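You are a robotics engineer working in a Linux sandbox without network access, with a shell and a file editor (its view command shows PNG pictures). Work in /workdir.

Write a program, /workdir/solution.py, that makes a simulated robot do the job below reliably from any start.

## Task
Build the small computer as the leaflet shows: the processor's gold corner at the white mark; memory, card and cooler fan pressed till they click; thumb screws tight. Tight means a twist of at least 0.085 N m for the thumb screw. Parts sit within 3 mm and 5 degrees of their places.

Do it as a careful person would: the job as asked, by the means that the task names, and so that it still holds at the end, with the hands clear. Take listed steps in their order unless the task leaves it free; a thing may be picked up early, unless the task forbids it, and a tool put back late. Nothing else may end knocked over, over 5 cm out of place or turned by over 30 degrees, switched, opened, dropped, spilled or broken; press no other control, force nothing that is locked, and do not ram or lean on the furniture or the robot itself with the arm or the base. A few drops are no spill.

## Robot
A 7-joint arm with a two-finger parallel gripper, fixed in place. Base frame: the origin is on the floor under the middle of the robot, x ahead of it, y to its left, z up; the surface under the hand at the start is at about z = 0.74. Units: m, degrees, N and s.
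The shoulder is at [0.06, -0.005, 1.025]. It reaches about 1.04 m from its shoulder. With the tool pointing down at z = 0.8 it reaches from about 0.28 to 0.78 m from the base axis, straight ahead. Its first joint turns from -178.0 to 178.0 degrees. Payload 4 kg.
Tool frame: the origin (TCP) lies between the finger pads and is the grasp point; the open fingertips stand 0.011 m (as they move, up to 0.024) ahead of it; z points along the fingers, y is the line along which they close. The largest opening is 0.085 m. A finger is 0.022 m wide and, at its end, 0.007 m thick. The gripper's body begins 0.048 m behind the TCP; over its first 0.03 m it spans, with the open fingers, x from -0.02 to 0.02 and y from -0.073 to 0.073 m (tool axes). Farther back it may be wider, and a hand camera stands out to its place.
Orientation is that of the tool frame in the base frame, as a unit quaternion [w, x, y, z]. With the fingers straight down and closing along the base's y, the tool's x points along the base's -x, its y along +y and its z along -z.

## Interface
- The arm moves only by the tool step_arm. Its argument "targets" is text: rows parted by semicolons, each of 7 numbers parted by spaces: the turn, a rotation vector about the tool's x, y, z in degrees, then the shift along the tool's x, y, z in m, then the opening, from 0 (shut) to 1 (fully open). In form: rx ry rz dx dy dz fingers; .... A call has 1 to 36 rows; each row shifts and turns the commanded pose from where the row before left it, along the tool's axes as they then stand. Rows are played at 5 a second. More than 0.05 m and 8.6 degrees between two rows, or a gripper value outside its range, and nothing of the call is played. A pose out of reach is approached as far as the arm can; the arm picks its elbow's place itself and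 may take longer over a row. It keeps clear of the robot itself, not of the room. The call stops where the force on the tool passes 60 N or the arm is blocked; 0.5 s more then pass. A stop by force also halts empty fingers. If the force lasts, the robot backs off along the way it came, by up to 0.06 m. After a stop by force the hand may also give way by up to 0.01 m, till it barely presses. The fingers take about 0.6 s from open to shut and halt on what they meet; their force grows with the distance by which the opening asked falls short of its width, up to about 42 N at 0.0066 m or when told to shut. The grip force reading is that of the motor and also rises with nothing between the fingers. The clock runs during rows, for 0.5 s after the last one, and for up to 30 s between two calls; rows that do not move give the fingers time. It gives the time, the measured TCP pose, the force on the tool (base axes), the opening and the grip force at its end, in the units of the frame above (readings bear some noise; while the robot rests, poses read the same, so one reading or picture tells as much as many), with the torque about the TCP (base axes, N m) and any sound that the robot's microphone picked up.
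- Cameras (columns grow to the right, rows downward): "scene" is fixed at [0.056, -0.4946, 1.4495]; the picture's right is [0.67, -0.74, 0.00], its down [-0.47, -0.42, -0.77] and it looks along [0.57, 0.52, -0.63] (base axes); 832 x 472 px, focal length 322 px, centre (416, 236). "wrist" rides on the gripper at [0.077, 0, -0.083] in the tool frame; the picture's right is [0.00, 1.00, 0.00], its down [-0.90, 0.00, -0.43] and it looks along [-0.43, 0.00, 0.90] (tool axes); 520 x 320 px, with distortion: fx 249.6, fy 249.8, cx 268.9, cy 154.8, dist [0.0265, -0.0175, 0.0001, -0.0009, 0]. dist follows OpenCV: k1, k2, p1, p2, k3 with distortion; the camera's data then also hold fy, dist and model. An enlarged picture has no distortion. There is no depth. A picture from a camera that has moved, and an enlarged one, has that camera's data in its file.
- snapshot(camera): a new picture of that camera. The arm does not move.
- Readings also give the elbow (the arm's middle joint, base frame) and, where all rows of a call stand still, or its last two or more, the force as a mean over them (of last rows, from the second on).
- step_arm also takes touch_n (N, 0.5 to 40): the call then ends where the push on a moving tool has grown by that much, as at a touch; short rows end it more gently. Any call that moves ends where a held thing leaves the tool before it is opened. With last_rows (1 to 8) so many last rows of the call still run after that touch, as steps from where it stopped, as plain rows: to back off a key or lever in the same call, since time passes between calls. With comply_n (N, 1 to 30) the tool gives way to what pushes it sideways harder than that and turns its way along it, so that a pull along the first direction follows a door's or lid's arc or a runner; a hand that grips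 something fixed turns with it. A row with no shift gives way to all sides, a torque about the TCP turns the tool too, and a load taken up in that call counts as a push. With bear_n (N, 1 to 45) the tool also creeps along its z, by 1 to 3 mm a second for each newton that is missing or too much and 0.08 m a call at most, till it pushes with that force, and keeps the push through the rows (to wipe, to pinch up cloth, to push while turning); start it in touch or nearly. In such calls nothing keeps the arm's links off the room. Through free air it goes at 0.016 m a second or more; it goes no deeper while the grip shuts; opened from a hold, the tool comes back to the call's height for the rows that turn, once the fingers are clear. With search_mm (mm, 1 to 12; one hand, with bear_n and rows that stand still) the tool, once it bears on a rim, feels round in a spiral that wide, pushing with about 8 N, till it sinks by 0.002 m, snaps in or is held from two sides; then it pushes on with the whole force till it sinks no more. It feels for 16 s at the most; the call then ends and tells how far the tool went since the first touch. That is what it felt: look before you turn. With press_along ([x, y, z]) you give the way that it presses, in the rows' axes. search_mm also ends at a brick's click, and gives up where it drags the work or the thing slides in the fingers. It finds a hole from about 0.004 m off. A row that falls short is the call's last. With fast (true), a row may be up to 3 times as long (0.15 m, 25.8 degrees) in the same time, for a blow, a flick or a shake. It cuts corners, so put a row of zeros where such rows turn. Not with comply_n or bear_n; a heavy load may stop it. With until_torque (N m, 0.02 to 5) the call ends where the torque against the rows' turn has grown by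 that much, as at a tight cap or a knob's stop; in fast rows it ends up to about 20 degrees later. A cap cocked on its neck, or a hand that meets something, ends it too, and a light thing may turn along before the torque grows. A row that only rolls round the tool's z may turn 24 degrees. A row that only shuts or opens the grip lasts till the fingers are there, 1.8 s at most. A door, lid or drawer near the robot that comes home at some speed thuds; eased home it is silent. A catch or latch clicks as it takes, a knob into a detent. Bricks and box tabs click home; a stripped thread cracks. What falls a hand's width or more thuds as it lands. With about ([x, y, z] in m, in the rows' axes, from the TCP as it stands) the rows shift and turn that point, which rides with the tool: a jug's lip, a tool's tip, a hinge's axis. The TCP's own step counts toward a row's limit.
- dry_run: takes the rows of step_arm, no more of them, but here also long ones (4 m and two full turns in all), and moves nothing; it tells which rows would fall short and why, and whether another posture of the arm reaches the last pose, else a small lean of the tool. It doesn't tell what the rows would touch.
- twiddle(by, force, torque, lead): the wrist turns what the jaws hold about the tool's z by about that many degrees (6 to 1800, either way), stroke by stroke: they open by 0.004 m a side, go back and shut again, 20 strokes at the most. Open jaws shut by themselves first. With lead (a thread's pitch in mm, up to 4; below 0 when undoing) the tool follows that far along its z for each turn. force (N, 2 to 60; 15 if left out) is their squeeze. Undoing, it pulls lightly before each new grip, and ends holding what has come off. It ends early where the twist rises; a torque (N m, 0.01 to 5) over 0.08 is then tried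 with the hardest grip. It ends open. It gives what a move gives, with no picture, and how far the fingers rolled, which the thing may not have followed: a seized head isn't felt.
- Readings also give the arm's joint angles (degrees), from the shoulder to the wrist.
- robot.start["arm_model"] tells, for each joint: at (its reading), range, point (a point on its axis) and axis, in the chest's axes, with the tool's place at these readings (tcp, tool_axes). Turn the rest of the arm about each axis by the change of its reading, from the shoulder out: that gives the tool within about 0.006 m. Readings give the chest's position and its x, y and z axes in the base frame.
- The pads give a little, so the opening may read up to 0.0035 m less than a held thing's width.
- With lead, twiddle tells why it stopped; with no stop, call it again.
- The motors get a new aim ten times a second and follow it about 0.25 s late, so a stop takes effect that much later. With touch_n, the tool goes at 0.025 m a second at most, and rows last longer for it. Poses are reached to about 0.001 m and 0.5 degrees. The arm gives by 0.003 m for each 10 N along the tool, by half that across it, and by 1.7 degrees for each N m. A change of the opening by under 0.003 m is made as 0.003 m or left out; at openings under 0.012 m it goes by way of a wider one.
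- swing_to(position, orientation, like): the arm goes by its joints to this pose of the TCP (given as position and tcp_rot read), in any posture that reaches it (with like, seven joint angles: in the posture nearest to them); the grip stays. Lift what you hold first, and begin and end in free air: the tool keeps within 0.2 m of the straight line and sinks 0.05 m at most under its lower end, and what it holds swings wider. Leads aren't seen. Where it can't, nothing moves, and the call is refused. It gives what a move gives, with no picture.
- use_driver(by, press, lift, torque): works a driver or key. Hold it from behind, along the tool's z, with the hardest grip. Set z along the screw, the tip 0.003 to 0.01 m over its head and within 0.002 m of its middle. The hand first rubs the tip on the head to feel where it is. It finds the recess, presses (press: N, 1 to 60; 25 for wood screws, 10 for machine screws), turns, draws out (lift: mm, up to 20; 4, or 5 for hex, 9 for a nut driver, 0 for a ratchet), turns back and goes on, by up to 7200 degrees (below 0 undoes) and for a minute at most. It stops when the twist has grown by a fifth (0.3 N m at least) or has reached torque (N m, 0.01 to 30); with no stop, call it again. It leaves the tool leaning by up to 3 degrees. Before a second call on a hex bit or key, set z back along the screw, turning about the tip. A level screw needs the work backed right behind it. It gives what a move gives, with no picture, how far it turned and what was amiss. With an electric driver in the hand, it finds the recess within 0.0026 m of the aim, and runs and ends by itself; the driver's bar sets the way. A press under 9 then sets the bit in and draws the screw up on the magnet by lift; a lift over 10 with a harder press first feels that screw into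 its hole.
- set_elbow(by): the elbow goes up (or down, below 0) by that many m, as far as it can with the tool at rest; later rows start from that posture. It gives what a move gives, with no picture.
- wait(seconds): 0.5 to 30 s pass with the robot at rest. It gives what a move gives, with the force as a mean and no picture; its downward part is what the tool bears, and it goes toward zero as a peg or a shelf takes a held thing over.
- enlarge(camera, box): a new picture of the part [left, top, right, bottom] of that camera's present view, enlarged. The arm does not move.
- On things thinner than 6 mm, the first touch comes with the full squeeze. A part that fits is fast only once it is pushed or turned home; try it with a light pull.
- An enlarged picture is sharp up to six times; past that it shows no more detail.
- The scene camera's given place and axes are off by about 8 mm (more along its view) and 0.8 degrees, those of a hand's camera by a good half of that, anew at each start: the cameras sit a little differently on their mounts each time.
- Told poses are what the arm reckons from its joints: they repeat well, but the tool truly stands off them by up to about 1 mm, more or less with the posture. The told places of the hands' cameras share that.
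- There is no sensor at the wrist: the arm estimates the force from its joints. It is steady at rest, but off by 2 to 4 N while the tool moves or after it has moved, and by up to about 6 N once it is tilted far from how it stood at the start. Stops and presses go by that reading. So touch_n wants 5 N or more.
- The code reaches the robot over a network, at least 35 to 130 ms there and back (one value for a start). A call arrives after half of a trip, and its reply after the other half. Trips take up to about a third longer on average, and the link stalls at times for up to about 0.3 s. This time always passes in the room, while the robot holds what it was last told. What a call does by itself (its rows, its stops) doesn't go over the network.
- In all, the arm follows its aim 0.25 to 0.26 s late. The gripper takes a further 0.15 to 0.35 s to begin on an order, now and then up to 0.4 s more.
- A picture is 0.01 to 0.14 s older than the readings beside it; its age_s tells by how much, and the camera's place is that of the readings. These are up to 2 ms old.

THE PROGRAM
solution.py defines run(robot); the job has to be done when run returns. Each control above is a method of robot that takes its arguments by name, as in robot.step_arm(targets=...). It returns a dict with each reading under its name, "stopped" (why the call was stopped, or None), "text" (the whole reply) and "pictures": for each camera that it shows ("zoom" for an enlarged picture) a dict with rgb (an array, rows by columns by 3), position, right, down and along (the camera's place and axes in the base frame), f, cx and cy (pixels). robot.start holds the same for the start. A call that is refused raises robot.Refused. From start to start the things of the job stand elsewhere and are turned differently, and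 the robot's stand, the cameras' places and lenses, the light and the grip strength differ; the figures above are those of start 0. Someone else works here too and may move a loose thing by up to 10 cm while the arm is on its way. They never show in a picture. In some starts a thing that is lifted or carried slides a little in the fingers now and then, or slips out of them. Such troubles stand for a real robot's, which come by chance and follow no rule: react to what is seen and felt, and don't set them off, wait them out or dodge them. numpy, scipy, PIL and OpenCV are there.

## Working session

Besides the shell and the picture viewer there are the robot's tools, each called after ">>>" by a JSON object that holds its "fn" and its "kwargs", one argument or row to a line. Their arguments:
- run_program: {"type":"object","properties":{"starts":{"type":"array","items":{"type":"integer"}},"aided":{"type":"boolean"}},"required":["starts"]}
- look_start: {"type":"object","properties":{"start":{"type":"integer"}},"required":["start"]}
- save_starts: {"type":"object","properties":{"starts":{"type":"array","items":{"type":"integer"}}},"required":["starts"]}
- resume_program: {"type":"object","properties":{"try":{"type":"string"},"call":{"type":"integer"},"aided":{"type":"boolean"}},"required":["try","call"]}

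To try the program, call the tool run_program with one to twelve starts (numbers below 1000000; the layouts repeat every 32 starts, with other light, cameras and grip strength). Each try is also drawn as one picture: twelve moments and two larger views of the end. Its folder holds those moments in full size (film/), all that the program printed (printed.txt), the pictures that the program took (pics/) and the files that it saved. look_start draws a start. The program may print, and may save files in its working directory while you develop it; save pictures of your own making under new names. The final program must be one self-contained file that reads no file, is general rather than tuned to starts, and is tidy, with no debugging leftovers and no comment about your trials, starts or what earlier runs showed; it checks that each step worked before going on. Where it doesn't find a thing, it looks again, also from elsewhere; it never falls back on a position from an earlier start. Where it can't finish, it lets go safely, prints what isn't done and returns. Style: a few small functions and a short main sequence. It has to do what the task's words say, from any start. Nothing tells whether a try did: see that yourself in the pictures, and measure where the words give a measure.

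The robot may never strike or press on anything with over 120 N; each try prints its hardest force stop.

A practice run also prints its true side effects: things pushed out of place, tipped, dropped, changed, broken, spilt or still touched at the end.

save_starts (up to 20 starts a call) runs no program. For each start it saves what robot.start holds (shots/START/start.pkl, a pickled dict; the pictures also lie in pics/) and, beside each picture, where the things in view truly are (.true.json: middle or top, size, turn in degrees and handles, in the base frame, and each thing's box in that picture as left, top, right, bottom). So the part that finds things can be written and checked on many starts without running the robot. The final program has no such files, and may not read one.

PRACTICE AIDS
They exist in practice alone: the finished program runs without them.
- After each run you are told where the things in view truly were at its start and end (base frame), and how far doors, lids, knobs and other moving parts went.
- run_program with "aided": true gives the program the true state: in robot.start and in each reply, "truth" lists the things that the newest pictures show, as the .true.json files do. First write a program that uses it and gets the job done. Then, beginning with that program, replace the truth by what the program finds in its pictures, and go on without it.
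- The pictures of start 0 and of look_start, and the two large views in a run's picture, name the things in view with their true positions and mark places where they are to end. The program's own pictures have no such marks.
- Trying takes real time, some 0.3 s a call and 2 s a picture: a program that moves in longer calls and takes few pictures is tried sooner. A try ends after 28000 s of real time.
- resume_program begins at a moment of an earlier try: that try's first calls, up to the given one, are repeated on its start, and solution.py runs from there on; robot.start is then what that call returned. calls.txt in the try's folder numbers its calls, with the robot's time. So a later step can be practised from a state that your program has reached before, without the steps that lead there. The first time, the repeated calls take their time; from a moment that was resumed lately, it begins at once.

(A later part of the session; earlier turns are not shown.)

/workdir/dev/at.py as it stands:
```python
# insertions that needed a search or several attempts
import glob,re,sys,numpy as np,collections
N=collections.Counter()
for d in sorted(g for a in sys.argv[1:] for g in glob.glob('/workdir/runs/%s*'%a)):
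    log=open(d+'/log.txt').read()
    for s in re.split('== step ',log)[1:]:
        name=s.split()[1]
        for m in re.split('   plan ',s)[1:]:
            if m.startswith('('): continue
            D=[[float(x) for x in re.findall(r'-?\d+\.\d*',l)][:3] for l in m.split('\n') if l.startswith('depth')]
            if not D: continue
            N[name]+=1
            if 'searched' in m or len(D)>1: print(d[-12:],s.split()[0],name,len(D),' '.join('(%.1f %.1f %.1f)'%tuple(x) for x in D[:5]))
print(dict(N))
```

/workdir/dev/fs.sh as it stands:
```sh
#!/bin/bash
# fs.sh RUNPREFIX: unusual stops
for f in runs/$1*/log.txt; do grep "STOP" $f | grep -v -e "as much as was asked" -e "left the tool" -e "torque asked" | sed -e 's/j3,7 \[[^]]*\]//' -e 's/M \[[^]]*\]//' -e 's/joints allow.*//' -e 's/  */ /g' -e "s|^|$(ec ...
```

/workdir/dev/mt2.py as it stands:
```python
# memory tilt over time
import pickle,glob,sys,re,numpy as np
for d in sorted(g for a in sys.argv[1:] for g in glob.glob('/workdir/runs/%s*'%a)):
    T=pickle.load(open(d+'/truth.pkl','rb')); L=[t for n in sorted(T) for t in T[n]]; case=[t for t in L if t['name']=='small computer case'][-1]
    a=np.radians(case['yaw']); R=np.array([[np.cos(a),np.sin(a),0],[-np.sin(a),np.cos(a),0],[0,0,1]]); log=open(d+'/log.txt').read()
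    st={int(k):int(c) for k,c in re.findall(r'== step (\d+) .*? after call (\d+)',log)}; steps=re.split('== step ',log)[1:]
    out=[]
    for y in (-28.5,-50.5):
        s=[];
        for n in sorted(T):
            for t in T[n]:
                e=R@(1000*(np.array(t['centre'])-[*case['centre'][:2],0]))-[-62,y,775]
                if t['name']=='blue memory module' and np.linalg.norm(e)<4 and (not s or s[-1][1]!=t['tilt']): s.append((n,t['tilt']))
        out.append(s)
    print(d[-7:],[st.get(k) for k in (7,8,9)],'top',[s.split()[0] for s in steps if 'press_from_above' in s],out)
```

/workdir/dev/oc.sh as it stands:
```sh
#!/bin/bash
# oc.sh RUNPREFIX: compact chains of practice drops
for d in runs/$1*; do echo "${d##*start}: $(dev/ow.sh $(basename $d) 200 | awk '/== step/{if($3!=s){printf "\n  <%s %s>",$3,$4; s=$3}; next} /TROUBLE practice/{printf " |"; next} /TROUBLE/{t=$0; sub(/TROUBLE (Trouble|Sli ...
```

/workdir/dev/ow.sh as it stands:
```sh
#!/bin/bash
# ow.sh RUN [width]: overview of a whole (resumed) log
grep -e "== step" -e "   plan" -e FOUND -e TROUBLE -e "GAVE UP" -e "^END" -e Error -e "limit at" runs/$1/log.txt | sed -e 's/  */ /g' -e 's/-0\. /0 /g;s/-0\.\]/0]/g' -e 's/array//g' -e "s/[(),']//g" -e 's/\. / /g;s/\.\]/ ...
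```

>>> {"fn": "run_program", "kwargs": {
  "starts": [131,140,130,110,142,143,144,145,146,147,160,161],
  "aided": true
}}

```text
start 131: the program ran to its end; ended at 1589 s after 582 calls; force stops 0; side effects: none; picture: runs/049_start131/film.png
truly, at the start (base frame, m): small mainboard middle [0.254, 0.658, 0.768], turned -41.0 degrees; new processor middle [0.188, 0.381, 0.756], turned -25.0 degrees; small heatsink middle [0.165, 0.515, 0.757], turned 174.0 degrees; slim power unit middle [0.644, 0.361, 0.761], turned -134.0 degrees; twin drive cage middle [0.713, 0.221, 0.763], turned -59.0 degrees; small hard drive middle [0.796, 0.176, 0.78], turned -12.0 degrees; small hard drive middle [0.829, 0.169, 0.78], turned -12.0 degrees; white case fan middle [0.596, -0.063, 0.77], turned -47.0 degrees; thumb screw middle [0.307, 0.289, 0.763], turned -60.0 degrees; thumb screw middle [0.328, 0.253, 0.763], turned -60.0 degrees; thumb screw middle [0.349, 0.217, 0.763], turned -60.0 degrees; cooler fan middle [0.054, 0.664, 0.747], turned 8.0 degrees; blue memory module middle [0.529, 0.077, 0.76], turned -74.0 degrees; blue memory module middle [0.56, 0.086, 0.76], turned -74.0 degrees; network card middle [0.373, 0.144, 0.769], turned -33.0 degrees; processor rest middle [0.188, 0.381, 0.747], turned -25.0 degrees
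truly, at the end (base frame, m): small mainboard middle [0.392, 0.427, 0.77], turned -45.0 degrees; small heatsink middle [0.415, 0.43, 0.782], turned -45.0 degrees; slim power unit middle [0.534, 0.303, 0.769], turned -45.0 degrees; twin drive cage middle [0.485, 0.351, 0.779], turned -45.0 degrees; small hard drive middle [0.488, 0.371, 0.794], turned -45.0 degrees; small hard drive middle [0.506, 0.354, 0.794], turned -45.0 degrees; white case fan middle [0.414, 0.278, 0.778], turned -45.0 degrees; thumb screw middle [0.442, 0.306, 0.765], turned -91.0 degrees; thumb screw middle [0.477, 0.404, 0.765], turned -60.0 degrees; thumb screw middle [0.282, 0.427, 0.765], turned -37.0 degrees; cooler fan middle [0.415, 0.43, 0.801], turned -45.0 degrees; blue memory module middle [0.369, 0.396, 0.775], turned -45.0 degrees; blue memory module middle [0.354, 0.38, 0.775], turned -45.0 degrees; network card middle [0.375, 0.497, 0.784], turned -45.0 degrees; small computer case middle [0.433, 0.372, 0.775], turned -45.0 degrees; screw stand middle [0.328, 0.253, 0.748], turned -60.0 degrees

start 140: the program ran to its end; ended at 1510 s after 527 calls; force stops 0; side effects: none; picture: runs/049_start140/film.png
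truly, at the start (base frame, m): small mainboard middle [0.289, 0.697, 0.768], turned -47.0 degrees; new processor middle [0.227, 0.378, 0.756], turned -29.0 degrees; small heatsink middle [0.185, 0.51, 0.757], turned -164.0 degrees; slim power unit middle [0.631, 0.336, 0.761], turned -41.0 degrees; twin drive cage middle [0.633, 0.19, 0.763], turned -26.0 degrees; small hard drive middle [0.703, 0.147, 0.78], turned -52.0 degrees; small hard drive middle [0.724, 0.12, 0.78], turned -52.0 degrees; white case fan middle [0.82, 0.263, 0.77], turned 167.0 degrees; cooler fan middle [0.06, 0.564, 0.747], turned 78.0 degrees; blue memory module middle [0.481, 0.114, 0.76], turned -32.0 degrees; blue memory module middle [0.498, 0.141, 0.76], turned -32.0 degrees; network card middle [0.391, 0.212, 0.769], turned -61.0 degrees; memory stand middle [0.49, 0.128, 0.746], turned -32.0 degrees; drive stand middle [0.714, 0.134, 0.751], turned 38.0 degrees; card stand middle [0.393, 0.221, 0.746], turned 29.0 degrees; screw stand middle [0.331, 0.302, 0.748], turned -36.0 degrees
truly, at the end (base frame, m): small mainboard middle [0.391, 0.497, 0.77], turned -45.0 degrees; small heatsink middle [0.414, 0.501, 0.782], turned -45.0 degrees; slim power unit middle [0.535, 0.373, 0.769], turned -45.0 degrees; twin drive cage middle [0.485, 0.421, 0.779], turned -45.0 degrees; small hard drive middle [0.489, 0.442, 0.794], turned -45.0 degrees; small hard drive middle [0.505, 0.424, 0.794], turned -45.0 degrees; white case fan middle [0.413, 0.349, 0.778], turned -45.0 degrees; thumb screw middle [0.283, 0.498, 0.765], turned -39.0 degrees; thumb screw middle [0.477, 0.474, 0.765], turned -63.0 degrees; thumb screw middle [0.442, 0.377, 0.765], turned -59.0 degrees; cooler fan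 middle [0.414, 0.501, 0.801], turned 45.0 degrees; blue memory module middle [0.369, 0.467, 0.776], turned -45.0 degrees; blue memory module middle [0.353, 0.45, 0.775], turned -45.0 degrees; network card middle [0.375, 0.568, 0.784], turned -45.0 degrees; small computer case middle [0.433, 0.443, 0.775], turned -45.0 degrees; screw stand middle [0.331, 0.302, 0.748], turned -36.0 degrees

start 130: the program ran to its end; ended at 1512 s after 554 calls; force stops 1, the hardest at 60 N; side effects: none; picture: runs/049_start130/film.png
truly, at the start (base frame, m): small mainboard middle [0.312, 0.593, 0.768], turned -45.0 degrees; new processor middle [0.205, 0.314, 0.756], turned -52.0 degrees; small heatsink middle [0.249, 0.429, 0.757], turned -139.0 degrees; slim power unit middle [0.823, 0.25, 0.761], turned -125.0 degrees; twin drive cage middle [0.701, -0.066, 0.763], turned 36.0 degrees; small hard drive middle [0.727, 0.201, 0.78], turned -76.0 degrees; small hard drive middle [0.735, 0.168, 0.78], turned -76.0 degrees; white case fan middle [0.727, 0.061, 0.77], turned -122.0 degrees; thumb screw middle [0.326, 0.277, 0.763], turned -42.0 degrees; thumb screw middle [0.357, 0.249, 0.763], turned -42.0 degrees; thumb screw middle [0.388, 0.221, 0.763], turned -42.0 degrees; cooler fan middle [0.143, 0.527, 0.747], turned 69.0 degrees; blue memory module middle [0.565, 0.09, 0.76], turned -52.0 degrees; blue memory module middle [0.59, 0.11, 0.76], turned -52.0 degrees; network card middle [0.455, 0.08, 0.769], turned -53.0 degrees; screw stand middle [0.357, 0.249, 0.748], turned -42.0 degrees
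truly, at the end (base frame, m): small mainboard middle [0.427, 0.391, 0.77], turned -45.0 degrees; small heatsink middle [0.45, 0.394, 0.782], turned -45.0 degrees; slim power unit middle [0.569, 0.266, 0.769], turned -45.0 degrees; twin drive cage middle [0.521, 0.315, 0.779], turned -45.0 degrees; small hard drive middle [0.542, 0.318, 0.794], turned -45.0 degrees; small hard drive middle [0.523, 0.335, 0.794], turned -45.0 degrees; white case fan middle [0.449, 0.243, 0.778], turned -45.0 degrees; thumb screw middle [0.318, 0.391, 0.765], turned -62.0 degrees; thumb screw middle [0.512, 0.368, 0.765], turned -31.0 degrees; thumb screw middle [0.478, 0.271, 0.765], turned -59.0 degrees; cooler fan middle [0.45, 0.394, 0.801], turned 45.0 degrees; blue memory module middle [0.404, 0.36, 0.775], turned -45.0 degrees; blue memory module middle [0.388, 0.345, 0.775], turned -45.0 degrees; network card middle [0.41, 0.462, 0.784], turned -45.0 degrees; small computer case middle [0.468, 0.336, 0.775], turned -45.0 degrees; screw stand middle [0.357, 0.249, 0.748], turned -42.0 degrees

start 110: the program ran to its end; ended at 1534 s after 565 calls; force stops 0; side effects: none; picture: runs/049_start110/film.png
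truly, at the start (base frame, m): small mainboard middle [0.176, 0.659, 0.768], turned -79.0 degrees; new processor middle [0.209, 0.377, 0.756], turned -80.0 degrees; small heatsink middle [0.046, 0.534, 0.757], turned -43.0 degrees; slim power unit middle [0.594, 0.259, 0.761], turned -71.0 degrees; twin drive cage middle [0.78, 0.087, 0.763], turned 153.0 degrees; small hard drive middle [0.607, 0.07, 0.78], turned -49.0 degrees; small hard drive middle [0.63, 0.044, 0.78], turned -49.0 degrees; white case fan middle [0.513, -0.005, 0.77], turned 89.0 degrees; thumb screw middle [0.291, 0.26, 0.763], turned -26.0 degrees; thumb screw middle [0.329, 0.242, 0.763], turned -26.0 degrees; cooler fan middle [0.128, 0.429, 0.747], turned 20.0 degrees; blue memory module middle [0.492, 0.12, 0.76], turned -49.0 degrees; blue memory module middle [0.516, 0.141, 0.76], turned -49.0 degrees; network card middle [0.358, 0.177, 0.769], turned -46.0 degrees; memory stand middle [0.504, 0.131, 0.746], turned -49.0 degrees; card stand middle [0.357, 0.186, 0.746], turned 44.0 degrees
truly, at the end (base frame, m): small mainboard middle [0.356, 0.462, 0.77], turned -45.0 degrees; small heatsink middle [0.379, 0.466, 0.782], turned -45.0 degrees; slim power unit middle [0.499, 0.338, 0.769], turned -45.0 degrees; twin drive cage middle [0.45, 0.386, 0.779], turned -45.0 degrees; small hard drive middle [0.453, 0.406, 0.794], turned -45.0 degrees; small hard drive middle [0.471, 0.388, 0.794], turned -45.0 degrees; white case fan middle [0.379, 0.314, 0.778], turned -45.0 degrees; thumb screw middle [0.247, 0.462, 0.765], turned -44.0 degrees; thumb screw middle [0.442, 0.439, 0.765], turned -24.0 degrees; thumb screw middle [0.407, 0.342, 0.765], turned -30.0 degrees; cooler fan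 middle [0.379, 0.466, 0.801], turned -45.0 degrees; blue memory module middle [0.334, 0.431, 0.775], turned -45.0 degrees; blue memory module middle [0.318, 0.415, 0.775], turned -45.0 degrees; network card middle [0.339, 0.533, 0.784], turned -45.0 degrees; small computer case middle [0.398, 0.407, 0.775], turned -45.0 degrees; leaflet middle [0.668, 0.563, 0.873], turned -30.0 degrees

start 142: the program ran to its end; ended at 1789 s after 706 calls; force stops 0; side effects: none; picture: runs/049_start142/film.png
truly, at the start (base frame, m): small mainboard middle [0.176, 0.659, 0.768], turned -79.0 degrees; new processor middle [0.209, 0.377, 0.756], turned -80.0 degrees; small heatsink middle [0.046, 0.534, 0.757], turned -43.0 degrees; slim power unit middle [0.594, 0.259, 0.761], turned -71.0 degrees; twin drive cage middle [0.78, 0.087, 0.763], turned 153.0 degrees; small hard drive middle [0.607, 0.07, 0.78], turned -49.0 degrees; small hard drive middle [0.63, 0.044, 0.78], turned -49.0 degrees; white case fan middle [0.513, -0.005, 0.77], turned 89.0 degrees; thumb screw middle [0.253, 0.278, 0.763], turned -26.0 degrees; thumb screw middle [0.291, 0.26, 0.763], turned -26.0 degrees; thumb screw middle [0.329, 0.242, 0.763], turned -26.0 degrees; cooler fan middle [0.128, 0.429, 0.747], turned 20.0 degrees; blue memory module middle [0.492, 0.12, 0.76], turned -49.0 degrees; blue memory module middle [0.516, 0.141, 0.76], turned -49.0 degrees; network card middle [0.358, 0.177, 0.769], turned -46.0 degrees; screw stand middle [0.291, 0.26, 0.748], turned -26.0 degrees
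truly, at the end (base frame, m): small mainboard middle [0.356, 0.462, 0.77], turned -45.0 degrees; small heatsink middle [0.379, 0.465, 0.782], turned -45.0 degrees; slim power unit middle [0.498, 0.337, 0.769], turned -45.0 degrees; twin drive cage middle [0.45, 0.386, 0.779], turned -45.0 degrees; small hard drive middle [0.453, 0.406, 0.794], turned -45.0 degrees; small hard drive middle [0.471, 0.388, 0.794], turned -45.0 degrees; white case fan middle [0.378, 0.313, 0.778], turned -44.0 degrees; thumb screw middle [0.247, 0.462, 0.765], turned -41.0 degrees; thumb screw middle [0.441, 0.439, 0.765], turned 150.0 degrees; thumb screw middle [0.407, 0.342, 0.765], turned -29.0 degrees; cooler fan middle [0.379, 0.465, 0.801], turned -45.0 degrees; blue memory module middle [0.333, 0.431, 0.775], turned -45.0 degrees; blue memory module middle [0.317, 0.415, 0.775], turned -45.0 degrees; network card middle [0.339, 0.533, 0.784], turned -45.0 degrees; small computer case middle [0.397, 0.407, 0.775], turned -45.0 degrees; leaflet middle [0.668, 0.563, 0.873], turned -30.0 degrees

start 143: the program ran to its end; ended at 1579 s after 576 calls; force stops 1, the hardest at 60 N; side effects: none; picture: runs/049_start143/film.png
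truly, at the start (base frame, m): small mainboard middle [0.177, 0.602, 0.768], turned -33.0 degrees; new processor middle [0.177, 0.384, 0.756], turned -19.0 degrees; small heatsink middle [0.033, 0.502, 0.757], turned 60.0 degrees; slim power unit middle [0.549, 0.271, 0.761], turned 132.0 degrees; twin drive cage middle [0.61, 0.207, 0.763], turned 150.0 degrees; small hard drive middle [0.685, 0.156, 0.78], turned -25.0 degrees; small hard drive middle [0.715, 0.142, 0.78], turned -25.0 degrees; white case fan middle [0.618, 0.066, 0.77], turned -108.0 degrees; thumb screw middle [0.205, 0.294, 0.763], turned -44.0 degrees; thumb screw middle [0.235, 0.265, 0.763], turned -44.0 degrees; thumb screw middle [0.265, 0.236, 0.763], turned -44.0 degrees; cooler fan middle [-0.016, 0.635, 0.747], turned -70.0 degrees; blue memory module middle [0.498, 0.104, 0.76], turned -52.0 degrees; blue memory module middle [0.523, 0.123, 0.76], turned -52.0 degrees; network card middle [0.344, 0.197, 0.769], turned -14.0 degrees; memory stand middle [0.511, 0.114, 0.746], turned -52.0 degrees
truly, at the end (base frame, m): small mainboard middle [0.357, 0.462, 0.77], turned -45.0 degrees; small heatsink middle [0.379, 0.465, 0.782], turned 135.0 degrees; slim power unit middle [0.499, 0.338, 0.769], turned -45.0 degrees; twin drive cage middle [0.45, 0.386, 0.779], turned -45.0 degrees; small hard drive middle [0.453, 0.407, 0.794], turned -45.0 degrees; small hard drive middle [0.471, 0.388, 0.794], turned -45.0 degrees; white case fan middle [0.379, 0.314, 0.778], turned -45.0 degrees; thumb screw middle [0.407, 0.342, 0.765], turned -90.0 degrees; thumb screw middle [0.442, 0.439, 0.765], turned -53.0 degrees; thumb screw middle [0.247, 0.462, 0.765], turned -38.0 degrees;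 cooler fan middle [0.379, 0.465, 0.801], turned -135.0 degrees; blue memory module middle [0.334, 0.431, 0.775], turned -45.0 degrees; blue memory module middle [0.318, 0.415, 0.775], turned -45.0 degrees; network card middle [0.34, 0.533, 0.784], turned -45.0 degrees; small computer case middle [0.398, 0.407, 0.775], turned -45.0 degrees; card stand middle [0.339, 0.204, 0.746], turned 76.0 degrees

start 144: the program ran to its end; ended at 1739 s after 608 calls; force stops 0; side effects: none; picture: runs/049_start144/film.png
truly, at the start (base frame, m): small mainboard middle [0.252, 0.663, 0.768], turned -40.0 degrees; new processor middle [0.233, 0.362, 0.756], turned -50.0 degrees; small heatsink middle [0.188, 0.493, 0.757], turned 157.0 degrees; slim power unit middle [0.701, 0.283, 0.761], turned -41.0 degrees; twin drive cage middle [0.651, 0.049, 0.763], turned 131.0 degrees; small hard drive middle [0.829, 0.25, 0.78], turned -56.0 degrees; small hard drive middle [0.848, 0.222, 0.78], turned -56.0 degrees; white case fan middle [0.824, 0.086, 0.77], turned -113.0 degrees; thumb screw middle [0.304, 0.327, 0.763], turned -63.0 degrees; thumb screw middle [0.323, 0.29, 0.763], turned -63.0 degrees; thumb screw middle [0.343, 0.252, 0.763], turned -63.0 degrees; cooler fan middle [0.055, 0.578, 0.747], turned 21.0 degrees; blue memory module middle [0.584, 0.151, 0.76], turned -23.0 degrees; blue memory module middle [0.597, 0.18, 0.76], turned -23.0 degrees; network card middle [0.429, 0.182, 0.769], turned -65.0 degrees; screw stand middle [0.323, 0.29, 0.748], turned -63.0 degrees
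truly, at the end (base frame, m): small mainboard middle [0.427, 0.462, 0.77], turned -45.0 degrees; small heatsink middle [0.45, 0.465, 0.782], turned 135.0 degrees; slim power unit middle [0.569, 0.338, 0.769], turned -45.0 degrees; twin drive cage middle [0.521, 0.386, 0.779], turned -45.0 degrees; small hard drive middle [0.524, 0.407, 0.794], turned -45.0 degrees; small hard drive middle [0.542, 0.389, 0.794], turned -45.0 degrees; white case fan middle [0.449, 0.314, 0.778], turned -45.0 degrees; thumb screw middle [0.477, 0.342, 0.765], turned -88.0 degrees; thumb screw middle [0.512, 0.439, 0.765], turned -84.0 degrees; thumb screw middle [0.318, 0.462, 0.765], turned -34.0 degrees; cooler fan middle [0.45, 0.465, 0.801], turned -45.0 degrees; blue memory module middle [0.404, 0.431, 0.775], turned -45.0 degrees; blue memory module middle [0.389, 0.416, 0.775], turned -45.0 degrees; network card middle [0.41, 0.533, 0.784], turned -45.0 degrees; small computer case middle [0.468, 0.407, 0.775], turned -45.0 degrees; leaflet middle [0.685, 0.608, 0.873], turned -48.0 degrees

start 145: the program ran to its end; ended at 1512 s after 561 calls; force stops 0; side effects: none; picture: runs/049_start145/film.png
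truly, at the start (base frame, m): small mainboard middle [0.279, 0.68, 0.768], turned -50.0 degrees; new processor middle [0.257, 0.346, 0.756], turned -19.0 degrees; small heatsink middle [0.141, 0.52, 0.757], turned 67.0 degrees; slim power unit middle [0.753, -0.01, 0.761], turned 151.0 degrees; twin drive cage middle [0.664, 0.249, 0.763], turned 73.0 degrees; small hard drive middle [0.74, 0.169, 0.78], turned -48.0 degrees; small hard drive middle [0.763, 0.144, 0.78], turned -48.0 degrees; white case fan middle [0.698, 0.046, 0.77], turned 39.0 degrees; thumb screw middle [0.351, 0.336, 0.763], turned -45.0 degrees; thumb screw middle [0.381, 0.306, 0.763], turned -45.0 degrees; thumb screw middle [0.41, 0.276, 0.763], turned -45.0 degrees; cooler fan middle [0.011, 0.595, 0.747], turned -19.0 degrees; blue memory module middle [0.569, 0.131, 0.76], turned -26.0 degrees; blue memory module middle [0.583, 0.16, 0.76], turned -26.0 degrees; network card middle [0.42, 0.172, 0.769], turned -62.0 degrees; processor rest middle [0.257, 0.346, 0.747], turned -19.0 degrees
truly, at the end (base frame, m): small mainboard middle [0.427, 0.462, 0.77], turned -45.0 degrees; small heatsink middle [0.449, 0.465, 0.782], turned 135.0 degrees; slim power unit middle [0.569, 0.338, 0.769], turned -45.0 degrees; twin drive cage middle [0.521, 0.386, 0.779], turned -45.0 degrees; small hard drive middle [0.523, 0.406, 0.794], turned -45.0 degrees; small hard drive middle [0.54, 0.388, 0.794], turned -45.0 degrees; white case fan middle [0.449, 0.314, 0.778], turned -45.0 degrees; thumb screw middle [0.512, 0.439, 0.765], turned -55.0 degrees; thumb screw middle [0.318, 0.462, 0.765], turned -40.0 degrees; thumb screw middle [0.477, 0.341, 0.765], turned -54.0 degrees; cooler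 fan middle [0.449, 0.465, 0.801], turned -45.0 degrees; blue memory module middle [0.404, 0.431, 0.775], turned -45.0 degrees; blue memory module middle [0.388, 0.415, 0.775], turned -45.0 degrees; network card middle [0.41, 0.533, 0.784], turned -45.0 degrees; small computer case middle [0.468, 0.407, 0.775], turned -45.0 degrees; screw stand middle [0.381, 0.305, 0.748], turned -45.0 degrees

start 146: the program ran to its end; ended at 1493 s after 527 calls; force stops 0; side effects: none; picture: runs/049_start146/film.png
truly, at the start (base frame, m): small mainboard middle [0.215, 0.641, 0.768], turned -18.0 degrees; new processor middle [0.197, 0.319, 0.756], turned -38.0 degrees; small heatsink middle [0.091, 0.486, 0.757], turned 123.0 degrees; slim power unit middle [0.58, 0.29, 0.761], turned -42.0 degrees; twin drive cage middle [0.675, -0.02, 0.763], turned 47.0 degrees; small hard drive middle [0.729, 0.162, 0.78], turned -24.0 degrees; small hard drive middle [0.76, 0.148, 0.78], turned -24.0 degrees; white case fan middle [0.407, 0.088, 0.77], turned -151.0 degrees; thumb screw middle [0.294, 0.305, 0.763], turned -64.0 degrees; thumb screw middle [0.313, 0.267, 0.763], turned -64.0 degrees; thumb screw middle [0.331, 0.23, 0.763], turned -64.0 degrees; cooler fan middle [-0.017, 0.583, 0.747], turned 67.0 degrees; blue memory module middle [0.498, 0.128, 0.76], turned -33.0 degrees; blue memory module middle [0.516, 0.155, 0.76], turned -33.0 degrees; network card middle [0.369, 0.166, 0.769], turned -36.0 degrees; memory stand middle [0.507, 0.141, 0.746], turned -33.0 degrees
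truly, at the end (base frame, m): small mainboard middle [0.357, 0.462, 0.77], turned -45.0 degrees; small heatsink middle [0.379, 0.466, 0.782], turned 135.0 degrees; slim power unit middle [0.499, 0.338, 0.769], turned -45.0 degrees; twin drive cage middle [0.45, 0.386, 0.779], turned -45.0 degrees; small hard drive middle [0.454, 0.407, 0.794], turned -45.0 degrees; small hard drive middle [0.47, 0.389, 0.794], turned -45.0 degrees; white case fan middle [0.378, 0.314, 0.778], turned -45.0 degrees; thumb screw middle [0.407, 0.342, 0.765], turned -92.0 degrees; thumb screw middle [0.442, 0.439, 0.765], turned -94.0 degrees; thumb screw middle [0.247, 0.462, 0.765], turned -40.0 degrees; cooler fan middle [0.379, 0.466, 0.801], turned 45.0 degrees; blue memory module middle [0.334, 0.431, 0.775], turned -45.0 degrees; blue memory module middle [0.318, 0.416, 0.775], turned -45.0 degrees; network card middle [0.34, 0.533, 0.784], turned -45.0 degrees; small computer case middle [0.398, 0.407, 0.775], turned -45.0 degrees; screw stand middle [0.313, 0.267, 0.748], turned -64.0 degrees

start 147: the program ran to its end; ended at 1732 s after 606 calls; force stops 0; side effects: none; picture: runs/049_start147/film.png
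truly, at the start (base frame, m): small mainboard middle [0.252, 0.613, 0.768], turned -51.0 degrees; new processor middle [0.242, 0.338, 0.756], turned -42.0 degrees; small heatsink middle [0.198, 0.45, 0.757], turned -51.0 degrees; slim power unit middle [0.681, 0.297, 0.761], turned -60.0 degrees; twin drive cage middle [0.858, 0.268, 0.763], turned 156.0 degrees; small hard drive middle [0.687, 0.09, 0.78], turned -46.0 degrees; small hard drive middle [0.711, 0.066, 0.78], turned -46.0 degrees; white case fan middle [0.897, 0.086, 0.77], turned -49.0 degrees; thumb screw middle [0.348, 0.25, 0.763], turned -49.0 degrees; thumb screw middle [0.376, 0.219, 0.763], turned -49.0 degrees; cooler fan middle [0.073, 0.55, 0.747], turned 120.0 degrees; blue memory module middle [0.599, 0.166, 0.76], turned -52.0 degrees; blue memory module middle [0.624, 0.186, 0.76], turned -52.0 degrees; network card middle [0.456, 0.139, 0.769], turned -34.0 degrees; card stand middle [0.453, 0.148, 0.746], turned 56.0 degrees; drive stand middle [0.699, 0.078, 0.751], turned 44.0 degrees
truly, at the end (base frame, m): small mainboard middle [0.427, 0.462, 0.77], turned -45.0 degrees; small heatsink middle [0.449, 0.465, 0.782], turned -45.0 degrees; slim power unit middle [0.569, 0.337, 0.769], turned -45.0 degrees; twin drive cage middle [0.521, 0.386, 0.779], turned -45.0 degrees; small hard drive middle [0.524, 0.406, 0.794], turned -45.0 degrees; small hard drive middle [0.541, 0.389, 0.794], turned -45.0 degrees; white case fan middle [0.449, 0.314, 0.778], turned -45.0 degrees; thumb screw middle [0.477, 0.342, 0.765], turned -62.0 degrees; thumb screw middle [0.318, 0.462, 0.765], turned -36.0 degrees; thumb screw middle [0.512, 0.439, 0.765], turned -58.0 degrees; cooler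 fan middle [0.449, 0.465, 0.801], turned 45.0 degrees; blue memory module middle [0.404, 0.43, 0.775], turned -45.0 degrees; blue memory module middle [0.388, 0.415, 0.775], turned -45.0 degrees; network card middle [0.41, 0.532, 0.784], turned -45.0 degrees; small computer case middle [0.468, 0.407, 0.775], turned -45.0 degrees; memory stand middle [0.612, 0.175, 0.746], turned -53.0 degrees

start 160: the program ran to its end; ended at 1435 s after 523 calls; force stops 0; side effects: none; picture: runs/049_start160/film.png
truly, at the start (base frame, m): small mainboard middle [0.582, 0.369, 0.768], turned -102.0 degrees; new processor middle [0.318, 0.219, 0.756], turned -98.0 degrees; small heatsink middle [0.412, 0.343, 0.757], turned 149.0 degrees; slim power unit middle [0.51, -0.156, 0.761], turned -93.0 degrees; twin drive cage middle [0.721, -0.215, 0.763], turned 124.0 degrees; small hard drive middle [0.644, -0.339, 0.78], turned -111.0 degrees; small hard drive middle [0.632, -0.371, 0.78], turned -111.0 degrees; white case fan middle [0.409, -0.421, 0.77], turned -38.0 degrees; thumb screw middle [0.32, 0.069, 0.763], turned -62.0 degrees; thumb screw middle [0.34, 0.032, 0.763], turned -62.0 degrees; thumb screw middle [0.359, -0.005, 0.763], turned -62.0 degrees; cooler fan middle [0.416, 0.493, 0.747], turned -117.0 degrees; blue memory module middle [0.364, -0.177, 0.76], turned -105.0 degrees; blue memory module middle [0.395, -0.185, 0.76], turned -105.0 degrees; network card middle [0.353, -0.086, 0.769], turned -90.0 degrees; small computer case middle [0.519, 0.057, 0.775], turned -90.0 degrees
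truly, at the end (base frame, m): small mainboard middle [0.529, 0.125, 0.77], turned -90.0 degrees; small heatsink middle [0.547, 0.111, 0.782], turned -90.0 degrees; slim power unit middle [0.542, -0.063, 0.769], turned -90.0 degrees; twin drive cage middle [0.541, 0.005, 0.779], turned -90.0 degrees; small hard drive middle [0.557, 0.017, 0.794], turned -90.0 degrees; small hard drive middle [0.559, -0.007, 0.794], turned -90.0 degrees; white case fan middle [0.44, 0.005, 0.778], turned -90.0 degrees; thumb screw middle [0.452, 0.202, 0.765], turned -97.0 degrees; thumb screw middle [0.573, 0.048, 0.765], turned -70.0 degrees; thumb screw middle [0.479, 0.004, 0.765], turned -77.0 degrees; cooler fan middle [0.547, 0.111, 0.801], turned -180.0 degrees; blue memory module middle [0.491, 0.12, 0.775], turned -90.0 degrees; blue memory module middle [0.469, 0.12, 0.775], turned -90.0 degrees; network card middle [0.567, 0.187, 0.784], turned -90.0 degrees; small computer case middle [0.519, 0.057, 0.775], turned -90.0 degrees; card stand middle [0.359, -0.079, 0.746], turned 0.0 degrees

start 161: the program ran to its end; ended at 1409 s after 497 calls; force stops 0; side effects: none; picture: runs/049_start161/film.png
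truly, at the start (base frame, m): small mainboard middle [0.169, 0.642, 0.768], turned -42.0 degrees; new processor middle [0.189, 0.369, 0.756], turned -20.0 degrees; small heatsink middle [0.118, 0.464, 0.757], turned 137.0 degrees; slim power unit middle [0.475, 0.024, 0.761], turned 41.0 degrees; twin drive cage middle [0.567, 0.265, 0.763], turned -22.0 degrees; small hard drive middle [0.693, 0.149, 0.78], turned -52.0 degrees; small hard drive middle [0.713, 0.122, 0.78], turned -52.0 degrees; white case fan middle [0.825, 0.222, 0.77], turned -140.0 degrees; thumb screw middle [0.248, 0.322, 0.763], turned -43.0 degrees; thumb screw middle [0.278, 0.294, 0.763], turned -43.0 degrees; thumb screw middle [0.309, 0.265, 0.763], turned -43.0 degrees; cooler fan middle [-0.022, 0.545, 0.747], turned -9.0 degrees; blue memory module middle [0.514, 0.108, 0.76], turned -61.0 degrees; blue memory module middle [0.542, 0.123, 0.76], turned -61.0 degrees; network card middle [0.386, 0.189, 0.769], turned -40.0 degrees; screw stand middle [0.278, 0.294, 0.748], turned -43.0 degrees
truly, at the end (base frame, m): small mainboard middle [0.356, 0.462, 0.77], turned -45.0 degrees; small heatsink middle [0.379, 0.465, 0.782], turned 135.0 degrees; slim power unit middle [0.499, 0.338, 0.769], turned -45.0 degrees; twin drive cage middle [0.45, 0.386, 0.779], turned -45.0 degrees; small hard drive middle [0.453, 0.406, 0.794], turned -45.0 degrees; small hard drive middle [0.471, 0.389, 0.794], turned -45.0 degrees; white case fan middle [0.378, 0.314, 0.778], turned -45.0 degrees; thumb screw middle [0.407, 0.342, 0.765], turned -65.0 degrees; thumb screw middle [0.442, 0.439, 0.765], turned -65.0 degrees; thumb screw middle [0.247, 0.462, 0.765], turned -37.0 degrees; cooler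 fan middle [0.379, 0.465, 0.801], turned -45.0 degrees; blue memory module middle [0.333, 0.431, 0.775], turned -45.0 degrees; blue memory module middle [0.318, 0.416, 0.775], turned -45.0 degrees; network card middle [0.339, 0.533, 0.784], turned -45.0 degrees; leaflet middle [0.62, 0.504, 0.873], turned -46.0 degrees; small computer case middle [0.398, 0.407, 0.775], turned -45.0 degrees
```

```bash
cd /workdir && ls -d runs/* 2>/dev/null | tail -5; ls | head -40
```

```text
runs/049_start145
runs/049_start146
runs/049_start147
runs/049_start160
runs/049_start161
build.sh
dev
pics
runs
shots
solution.py
src
start0
tmp
```

```bash
cd /workdir && export OMP_NUM_THREADS=1; python dev/ck.py 049 2>&1 | cut -c1-220 | head -40; python dev/mt2.py 049 2>&1 | cut -c1-220 | head -30
```

```text
049_start110 OK worst 1.4 snaps ['5', '6', '7', '8'] tight ['1', '2', '11'] sounds set() slips 0
049_start130 OK worst 1.7 snaps ['5', '6', '7', '8'] tight ['1', '2', '11'] sounds set() slips 1
049_start131 OK worst 1.5 snaps ['5', '6', '7', '8'] tight ['1', '2', '11'] sounds set() slips 2
049_start140 ['blue memory module [-0.2  0.2  1. ] yaw 0 tilt 3'] worst 1.3 snaps ['5', '6', '7', '8'] tight ['1', '2', '11'] sounds set() slips 0
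049_start142 OK worst 1.1 snaps ['5', '6', '7', '8'] tight ['1', '2', '11'] sounds set() slips 1
049_start143 OK worst 1.8 snaps ['5', '6', '7', '8'] tight ['1', '2', '11'] sounds set() slips 0
049_start144 OK worst 1.8 snaps ['5', '6', '7', '8'] tight ['1', '2', '11'] sounds set() slips 0
049_start145 OK worst 1.3 snaps ['5', '6', '7', '8'] tight ['1', '2', '11'] sounds set() slips 1
049_start146 OK worst 1.9 snaps ['5', '6', '7', '8'] tight ['1', '2', '11'] sounds set() slips 0
049_start147 OK worst 1.5 snaps ['5', '6', '7', '8'] tight ['1', '2', '11'] sounds set() slips 2
049_start160 ['small hard drive [-1.5  2.   0. ] yaw 0 tilt 0'] worst 2.5 snaps ['5', '6', '7', '8'] tight ['1', '2', '11'] sounds set() slips 0
049_start161 OK worst 1.5 snaps ['5', '6', '7', '8'] tight ['1', '2', '11'] sounds set() slips 0
tart110 [287, 322, 356] top ['6'] [[(314, 1), (315, 0)], [(348, 1), (349, 0)]]
tart130 [295, 352, 384] top ['7'] [[(340, 2), (345, 0)], [(376, 1), (377, 0)]]
tart131 [325, 361, 415] top ['8'] [[(353, 0)], [(402, 1), (403, 2), (408, 1)]]
tart140 [262, 297, 353] top ['8'] [[(290, 0), (329, 3)], [(339, 2), (346, 0)]]
tart142 [407, 443, 478] top ['6'] [[(435, 2), (436, 1), (586, 0)], [(470, 2), (471, 1)]]
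tart143 [279, 334, 368] top ['7'] [[(321, 1), (322, 0), (327, 2)], [(360, 2), (361, 0)]]
tart144 [264, 301, 342] top [] [[(293, 2), (294, 0)], [(334, 1), (335, 0)]]
tart145 [282, 318, 380] top [] [[(310, 1), (312, 0)], [(372, 1), (462, 0)]]
tart146 [259, 294, 355] top ['8'] [[(286, 1), (287, 0), (327, 1)], [(339, 0), (340, 2), (348, 0)]]
tart147 [297, 332, 365] top [] [[(324, 0)], [(357, 1), (358, 0)]]
tart160 [274, 308, 338] top [] [[(300, 1), (301, 0)], [(330, 0)]]
tart161 [261, 297, 330] top [] [[(289, 2), (290, 0)], [(322, 0)]]
```

```bash
cd /workdir; export OMP_NUM_THREADS=1; bash dev/oc.sh 049 2>&1 | grep -v '> G$' | cut -c1-200 | head -40; bash dev/fs.sh 049 2>&1 | cut -c1-220 | head -20; python dev/at.py 049 2>&1 | cut -c1-220 | head -40
```

```text
110:  G
  <9 power> G [the fingers met something c362] G
130:  G
  <3 processor> G [SLIP c163] f1:1 G
  <7 memory> G !FORCE c340!
131:  G
  <3 processor> G [SLIP c163] f1:1 G [SLIP c195] f2:1 G
140:  G
142:  G
  <6 card> S f1:3 S f2:4 G
  <9 power> G [SLIP c488] f3:1 G
143:  G
  <7 memory> G !FORCE c321!
  <9 power> T f1:0 G
144:  G
  <10 cage> G [it does not sit in its place c448] f1:1 G
145:  G
  <8 memory> G [SLIP c327] f1:0 G
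146:  G
147:  G [SLIP c53] f1:0 G
  <9 power> G [SLIP c376] f2:15 G
  <10 cage> T f3:0 G
160:  G
161:  G
110 c556 1522s lower<insert<build_in 4 {'bear_n': 10, 'search_mm': 3} [469.4 389.7 845.4] F [0.0, 0.9, 1.8] w 9.6 g 38.1 STOP stopped in row 4: it sank and bears again, or is held from two sides; the commanded pose is no
130 c340 948s shift<press<press_from_above 7 [402.8 359.9 814.9] F [-1.8, 1.7, 1.8] w 0.0 g 29.8 STOP stopped in row 5: the force on the tool passed its limit at 60 N (the readings are from after the stop); the commanded
140 c394 1078s lower<insert<build_in 4 {'bear_n': 10, 'search_mm': 3} [481.8 418.6 802.8] F [1.2, -0.1, 0.0] w 42.2 g 43.2 STOP stopped in row 4: it sank and bears again, or is held from two sides; the commanded pose is 
142 c529 1303s lower<insert<build_in 4 {'bear_n': 10, 'search_mm': 3} [497.4 336.8 784.9] F [0.3, -0.3, -0.4] w 56.0 g 38.8 STOP stopped in row 4: it sank and bears again, or is held from two sides; the commanded pose is
143 c174 651s lower<insert<build_in 4 {'bear_n': 10, 'search_mm': 3} [379.3 465.5 787.2] F [-2.2, 0.1, 2.4] w 30.3 g 17.2 STOP stopped in row 4: it sank and bears again, or is held from two sides; the commanded pose is n
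143 c321 906s shift<press<press_from_above 7 [333.6 430.8 815.3] F [-1.5, 0.8, 0.1] w 0.0 g 39.6 STOP stopped in row 4: the force on the tool passed its limit at 60 N (the readings are from after the stop); the commanded
145 c92 150s lower<insert<build_in 4 {'bear_n': 10, 'search_mm': 3} [317.7 461.3 799.8] F [-0.3, -3.0, 1.1] w 13.9 g 38.9 STOP stopped in row 4: it sank and bears again, or is held from two sides; the commanded pose is n
145 c494 1400s lower<insert<build_in 4 {'bear_n': 10, 'search_mm': 3} [448.9 314. 813.1] F [0.7, -1.5, -0.4] w 14.8 g 38.6 STOP stopped in row 4: it sank and bears again, or is held from two sides; the commanded pose is 
147 c158 493s lower<insert<build_in 4 {'bear_n': 10, 'search_mm': 3} [511.4 438.3 800. ] F [2.4, 1.1, 1.2] w 14.0 g 35.8 STOP stopped in row 4: it sank and bears again, or is held from two sides; the commanded pose is no
147 c415 1173s lower<insert<build_in 4 {'bear_n': 10, 'search_mm': 3} [582.7 350.8 793.2] F [2.4, 0.9, -3.4] w 56.2 g 35.8 STOP stopped in row 4: it sank and bears again, or is held from two sides; the commanded pose is 
160 c87 148s lower<insert<build_in 4 {'bear_n': 10, 'search_mm': 3} [451.7 201.5 800.8] F [1.7, 1.0, -0.6] w 13.7 g 46.3 STOP stopped in row 4: it sank and bears again, or is held from two sides; the commanded pose is no
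160 c514 1424s lower<insert<build_in 4 {'bear_n': 10, 'search_mm': 3} [558.8 -7. 844.8] F [-1.9, 0.0, 1.8] w 9.6 g 46.9 STOP stopped in row 4: it sank and bears again, or is held from two sides; the commanded pose is now
049_start110 1 thumb 1 (-0.1 -0.5 8.3)
049_start110 6 card 1 (0.2 0.4 5.2)
049_start110 14 drive 1 (-0.4 1.0 43.0)
049_start140 10 cage 1 (0.3 -0.1 6.4)
049_start140 13 drive 1 (-0.3 1.4 42.4)
049_start142 9 power 1 (0.0 0.6 9.5)
049_start143 3 processor 2 (-0.1 0.3 2.8) (0.1 0.9 0.7)
049_start144 10 cage 6 (-0.0 0.5 8.4) (0.2 0.5 8.3) (0.1 1.0 7.5) (0.4 0.3 6.6) (-0.1 1.0 7.5)
049_start145 1 thumb 1 (-0.3 -0.1 8.1)
049_start145 12 case 1 (0.5 0.3 23.1)
049_start147 2 thumb 1 (-0.7 0.3 8.2)
049_start147 9 power 1 (-0.4 0.3 10.6)
049_start160 1 thumb 1 (-0.1 -0.3 8.3)
049_start160 13 drive 1 (-0.4 -0.7 40.4)
049_start160 14 drive 1 (0.7 0.3 41.7)
049_start161 10 cage 1 (0.4 0.6 7.0)
{'mainboard': 12, 'thumb': 36, 'processor': 12, 'heatsink': 12, 'cooler': 12, 'card': 12, 'memory': 24, 'power': 12, 'cage': 13, 'case': 12, 'drive': 24}
```

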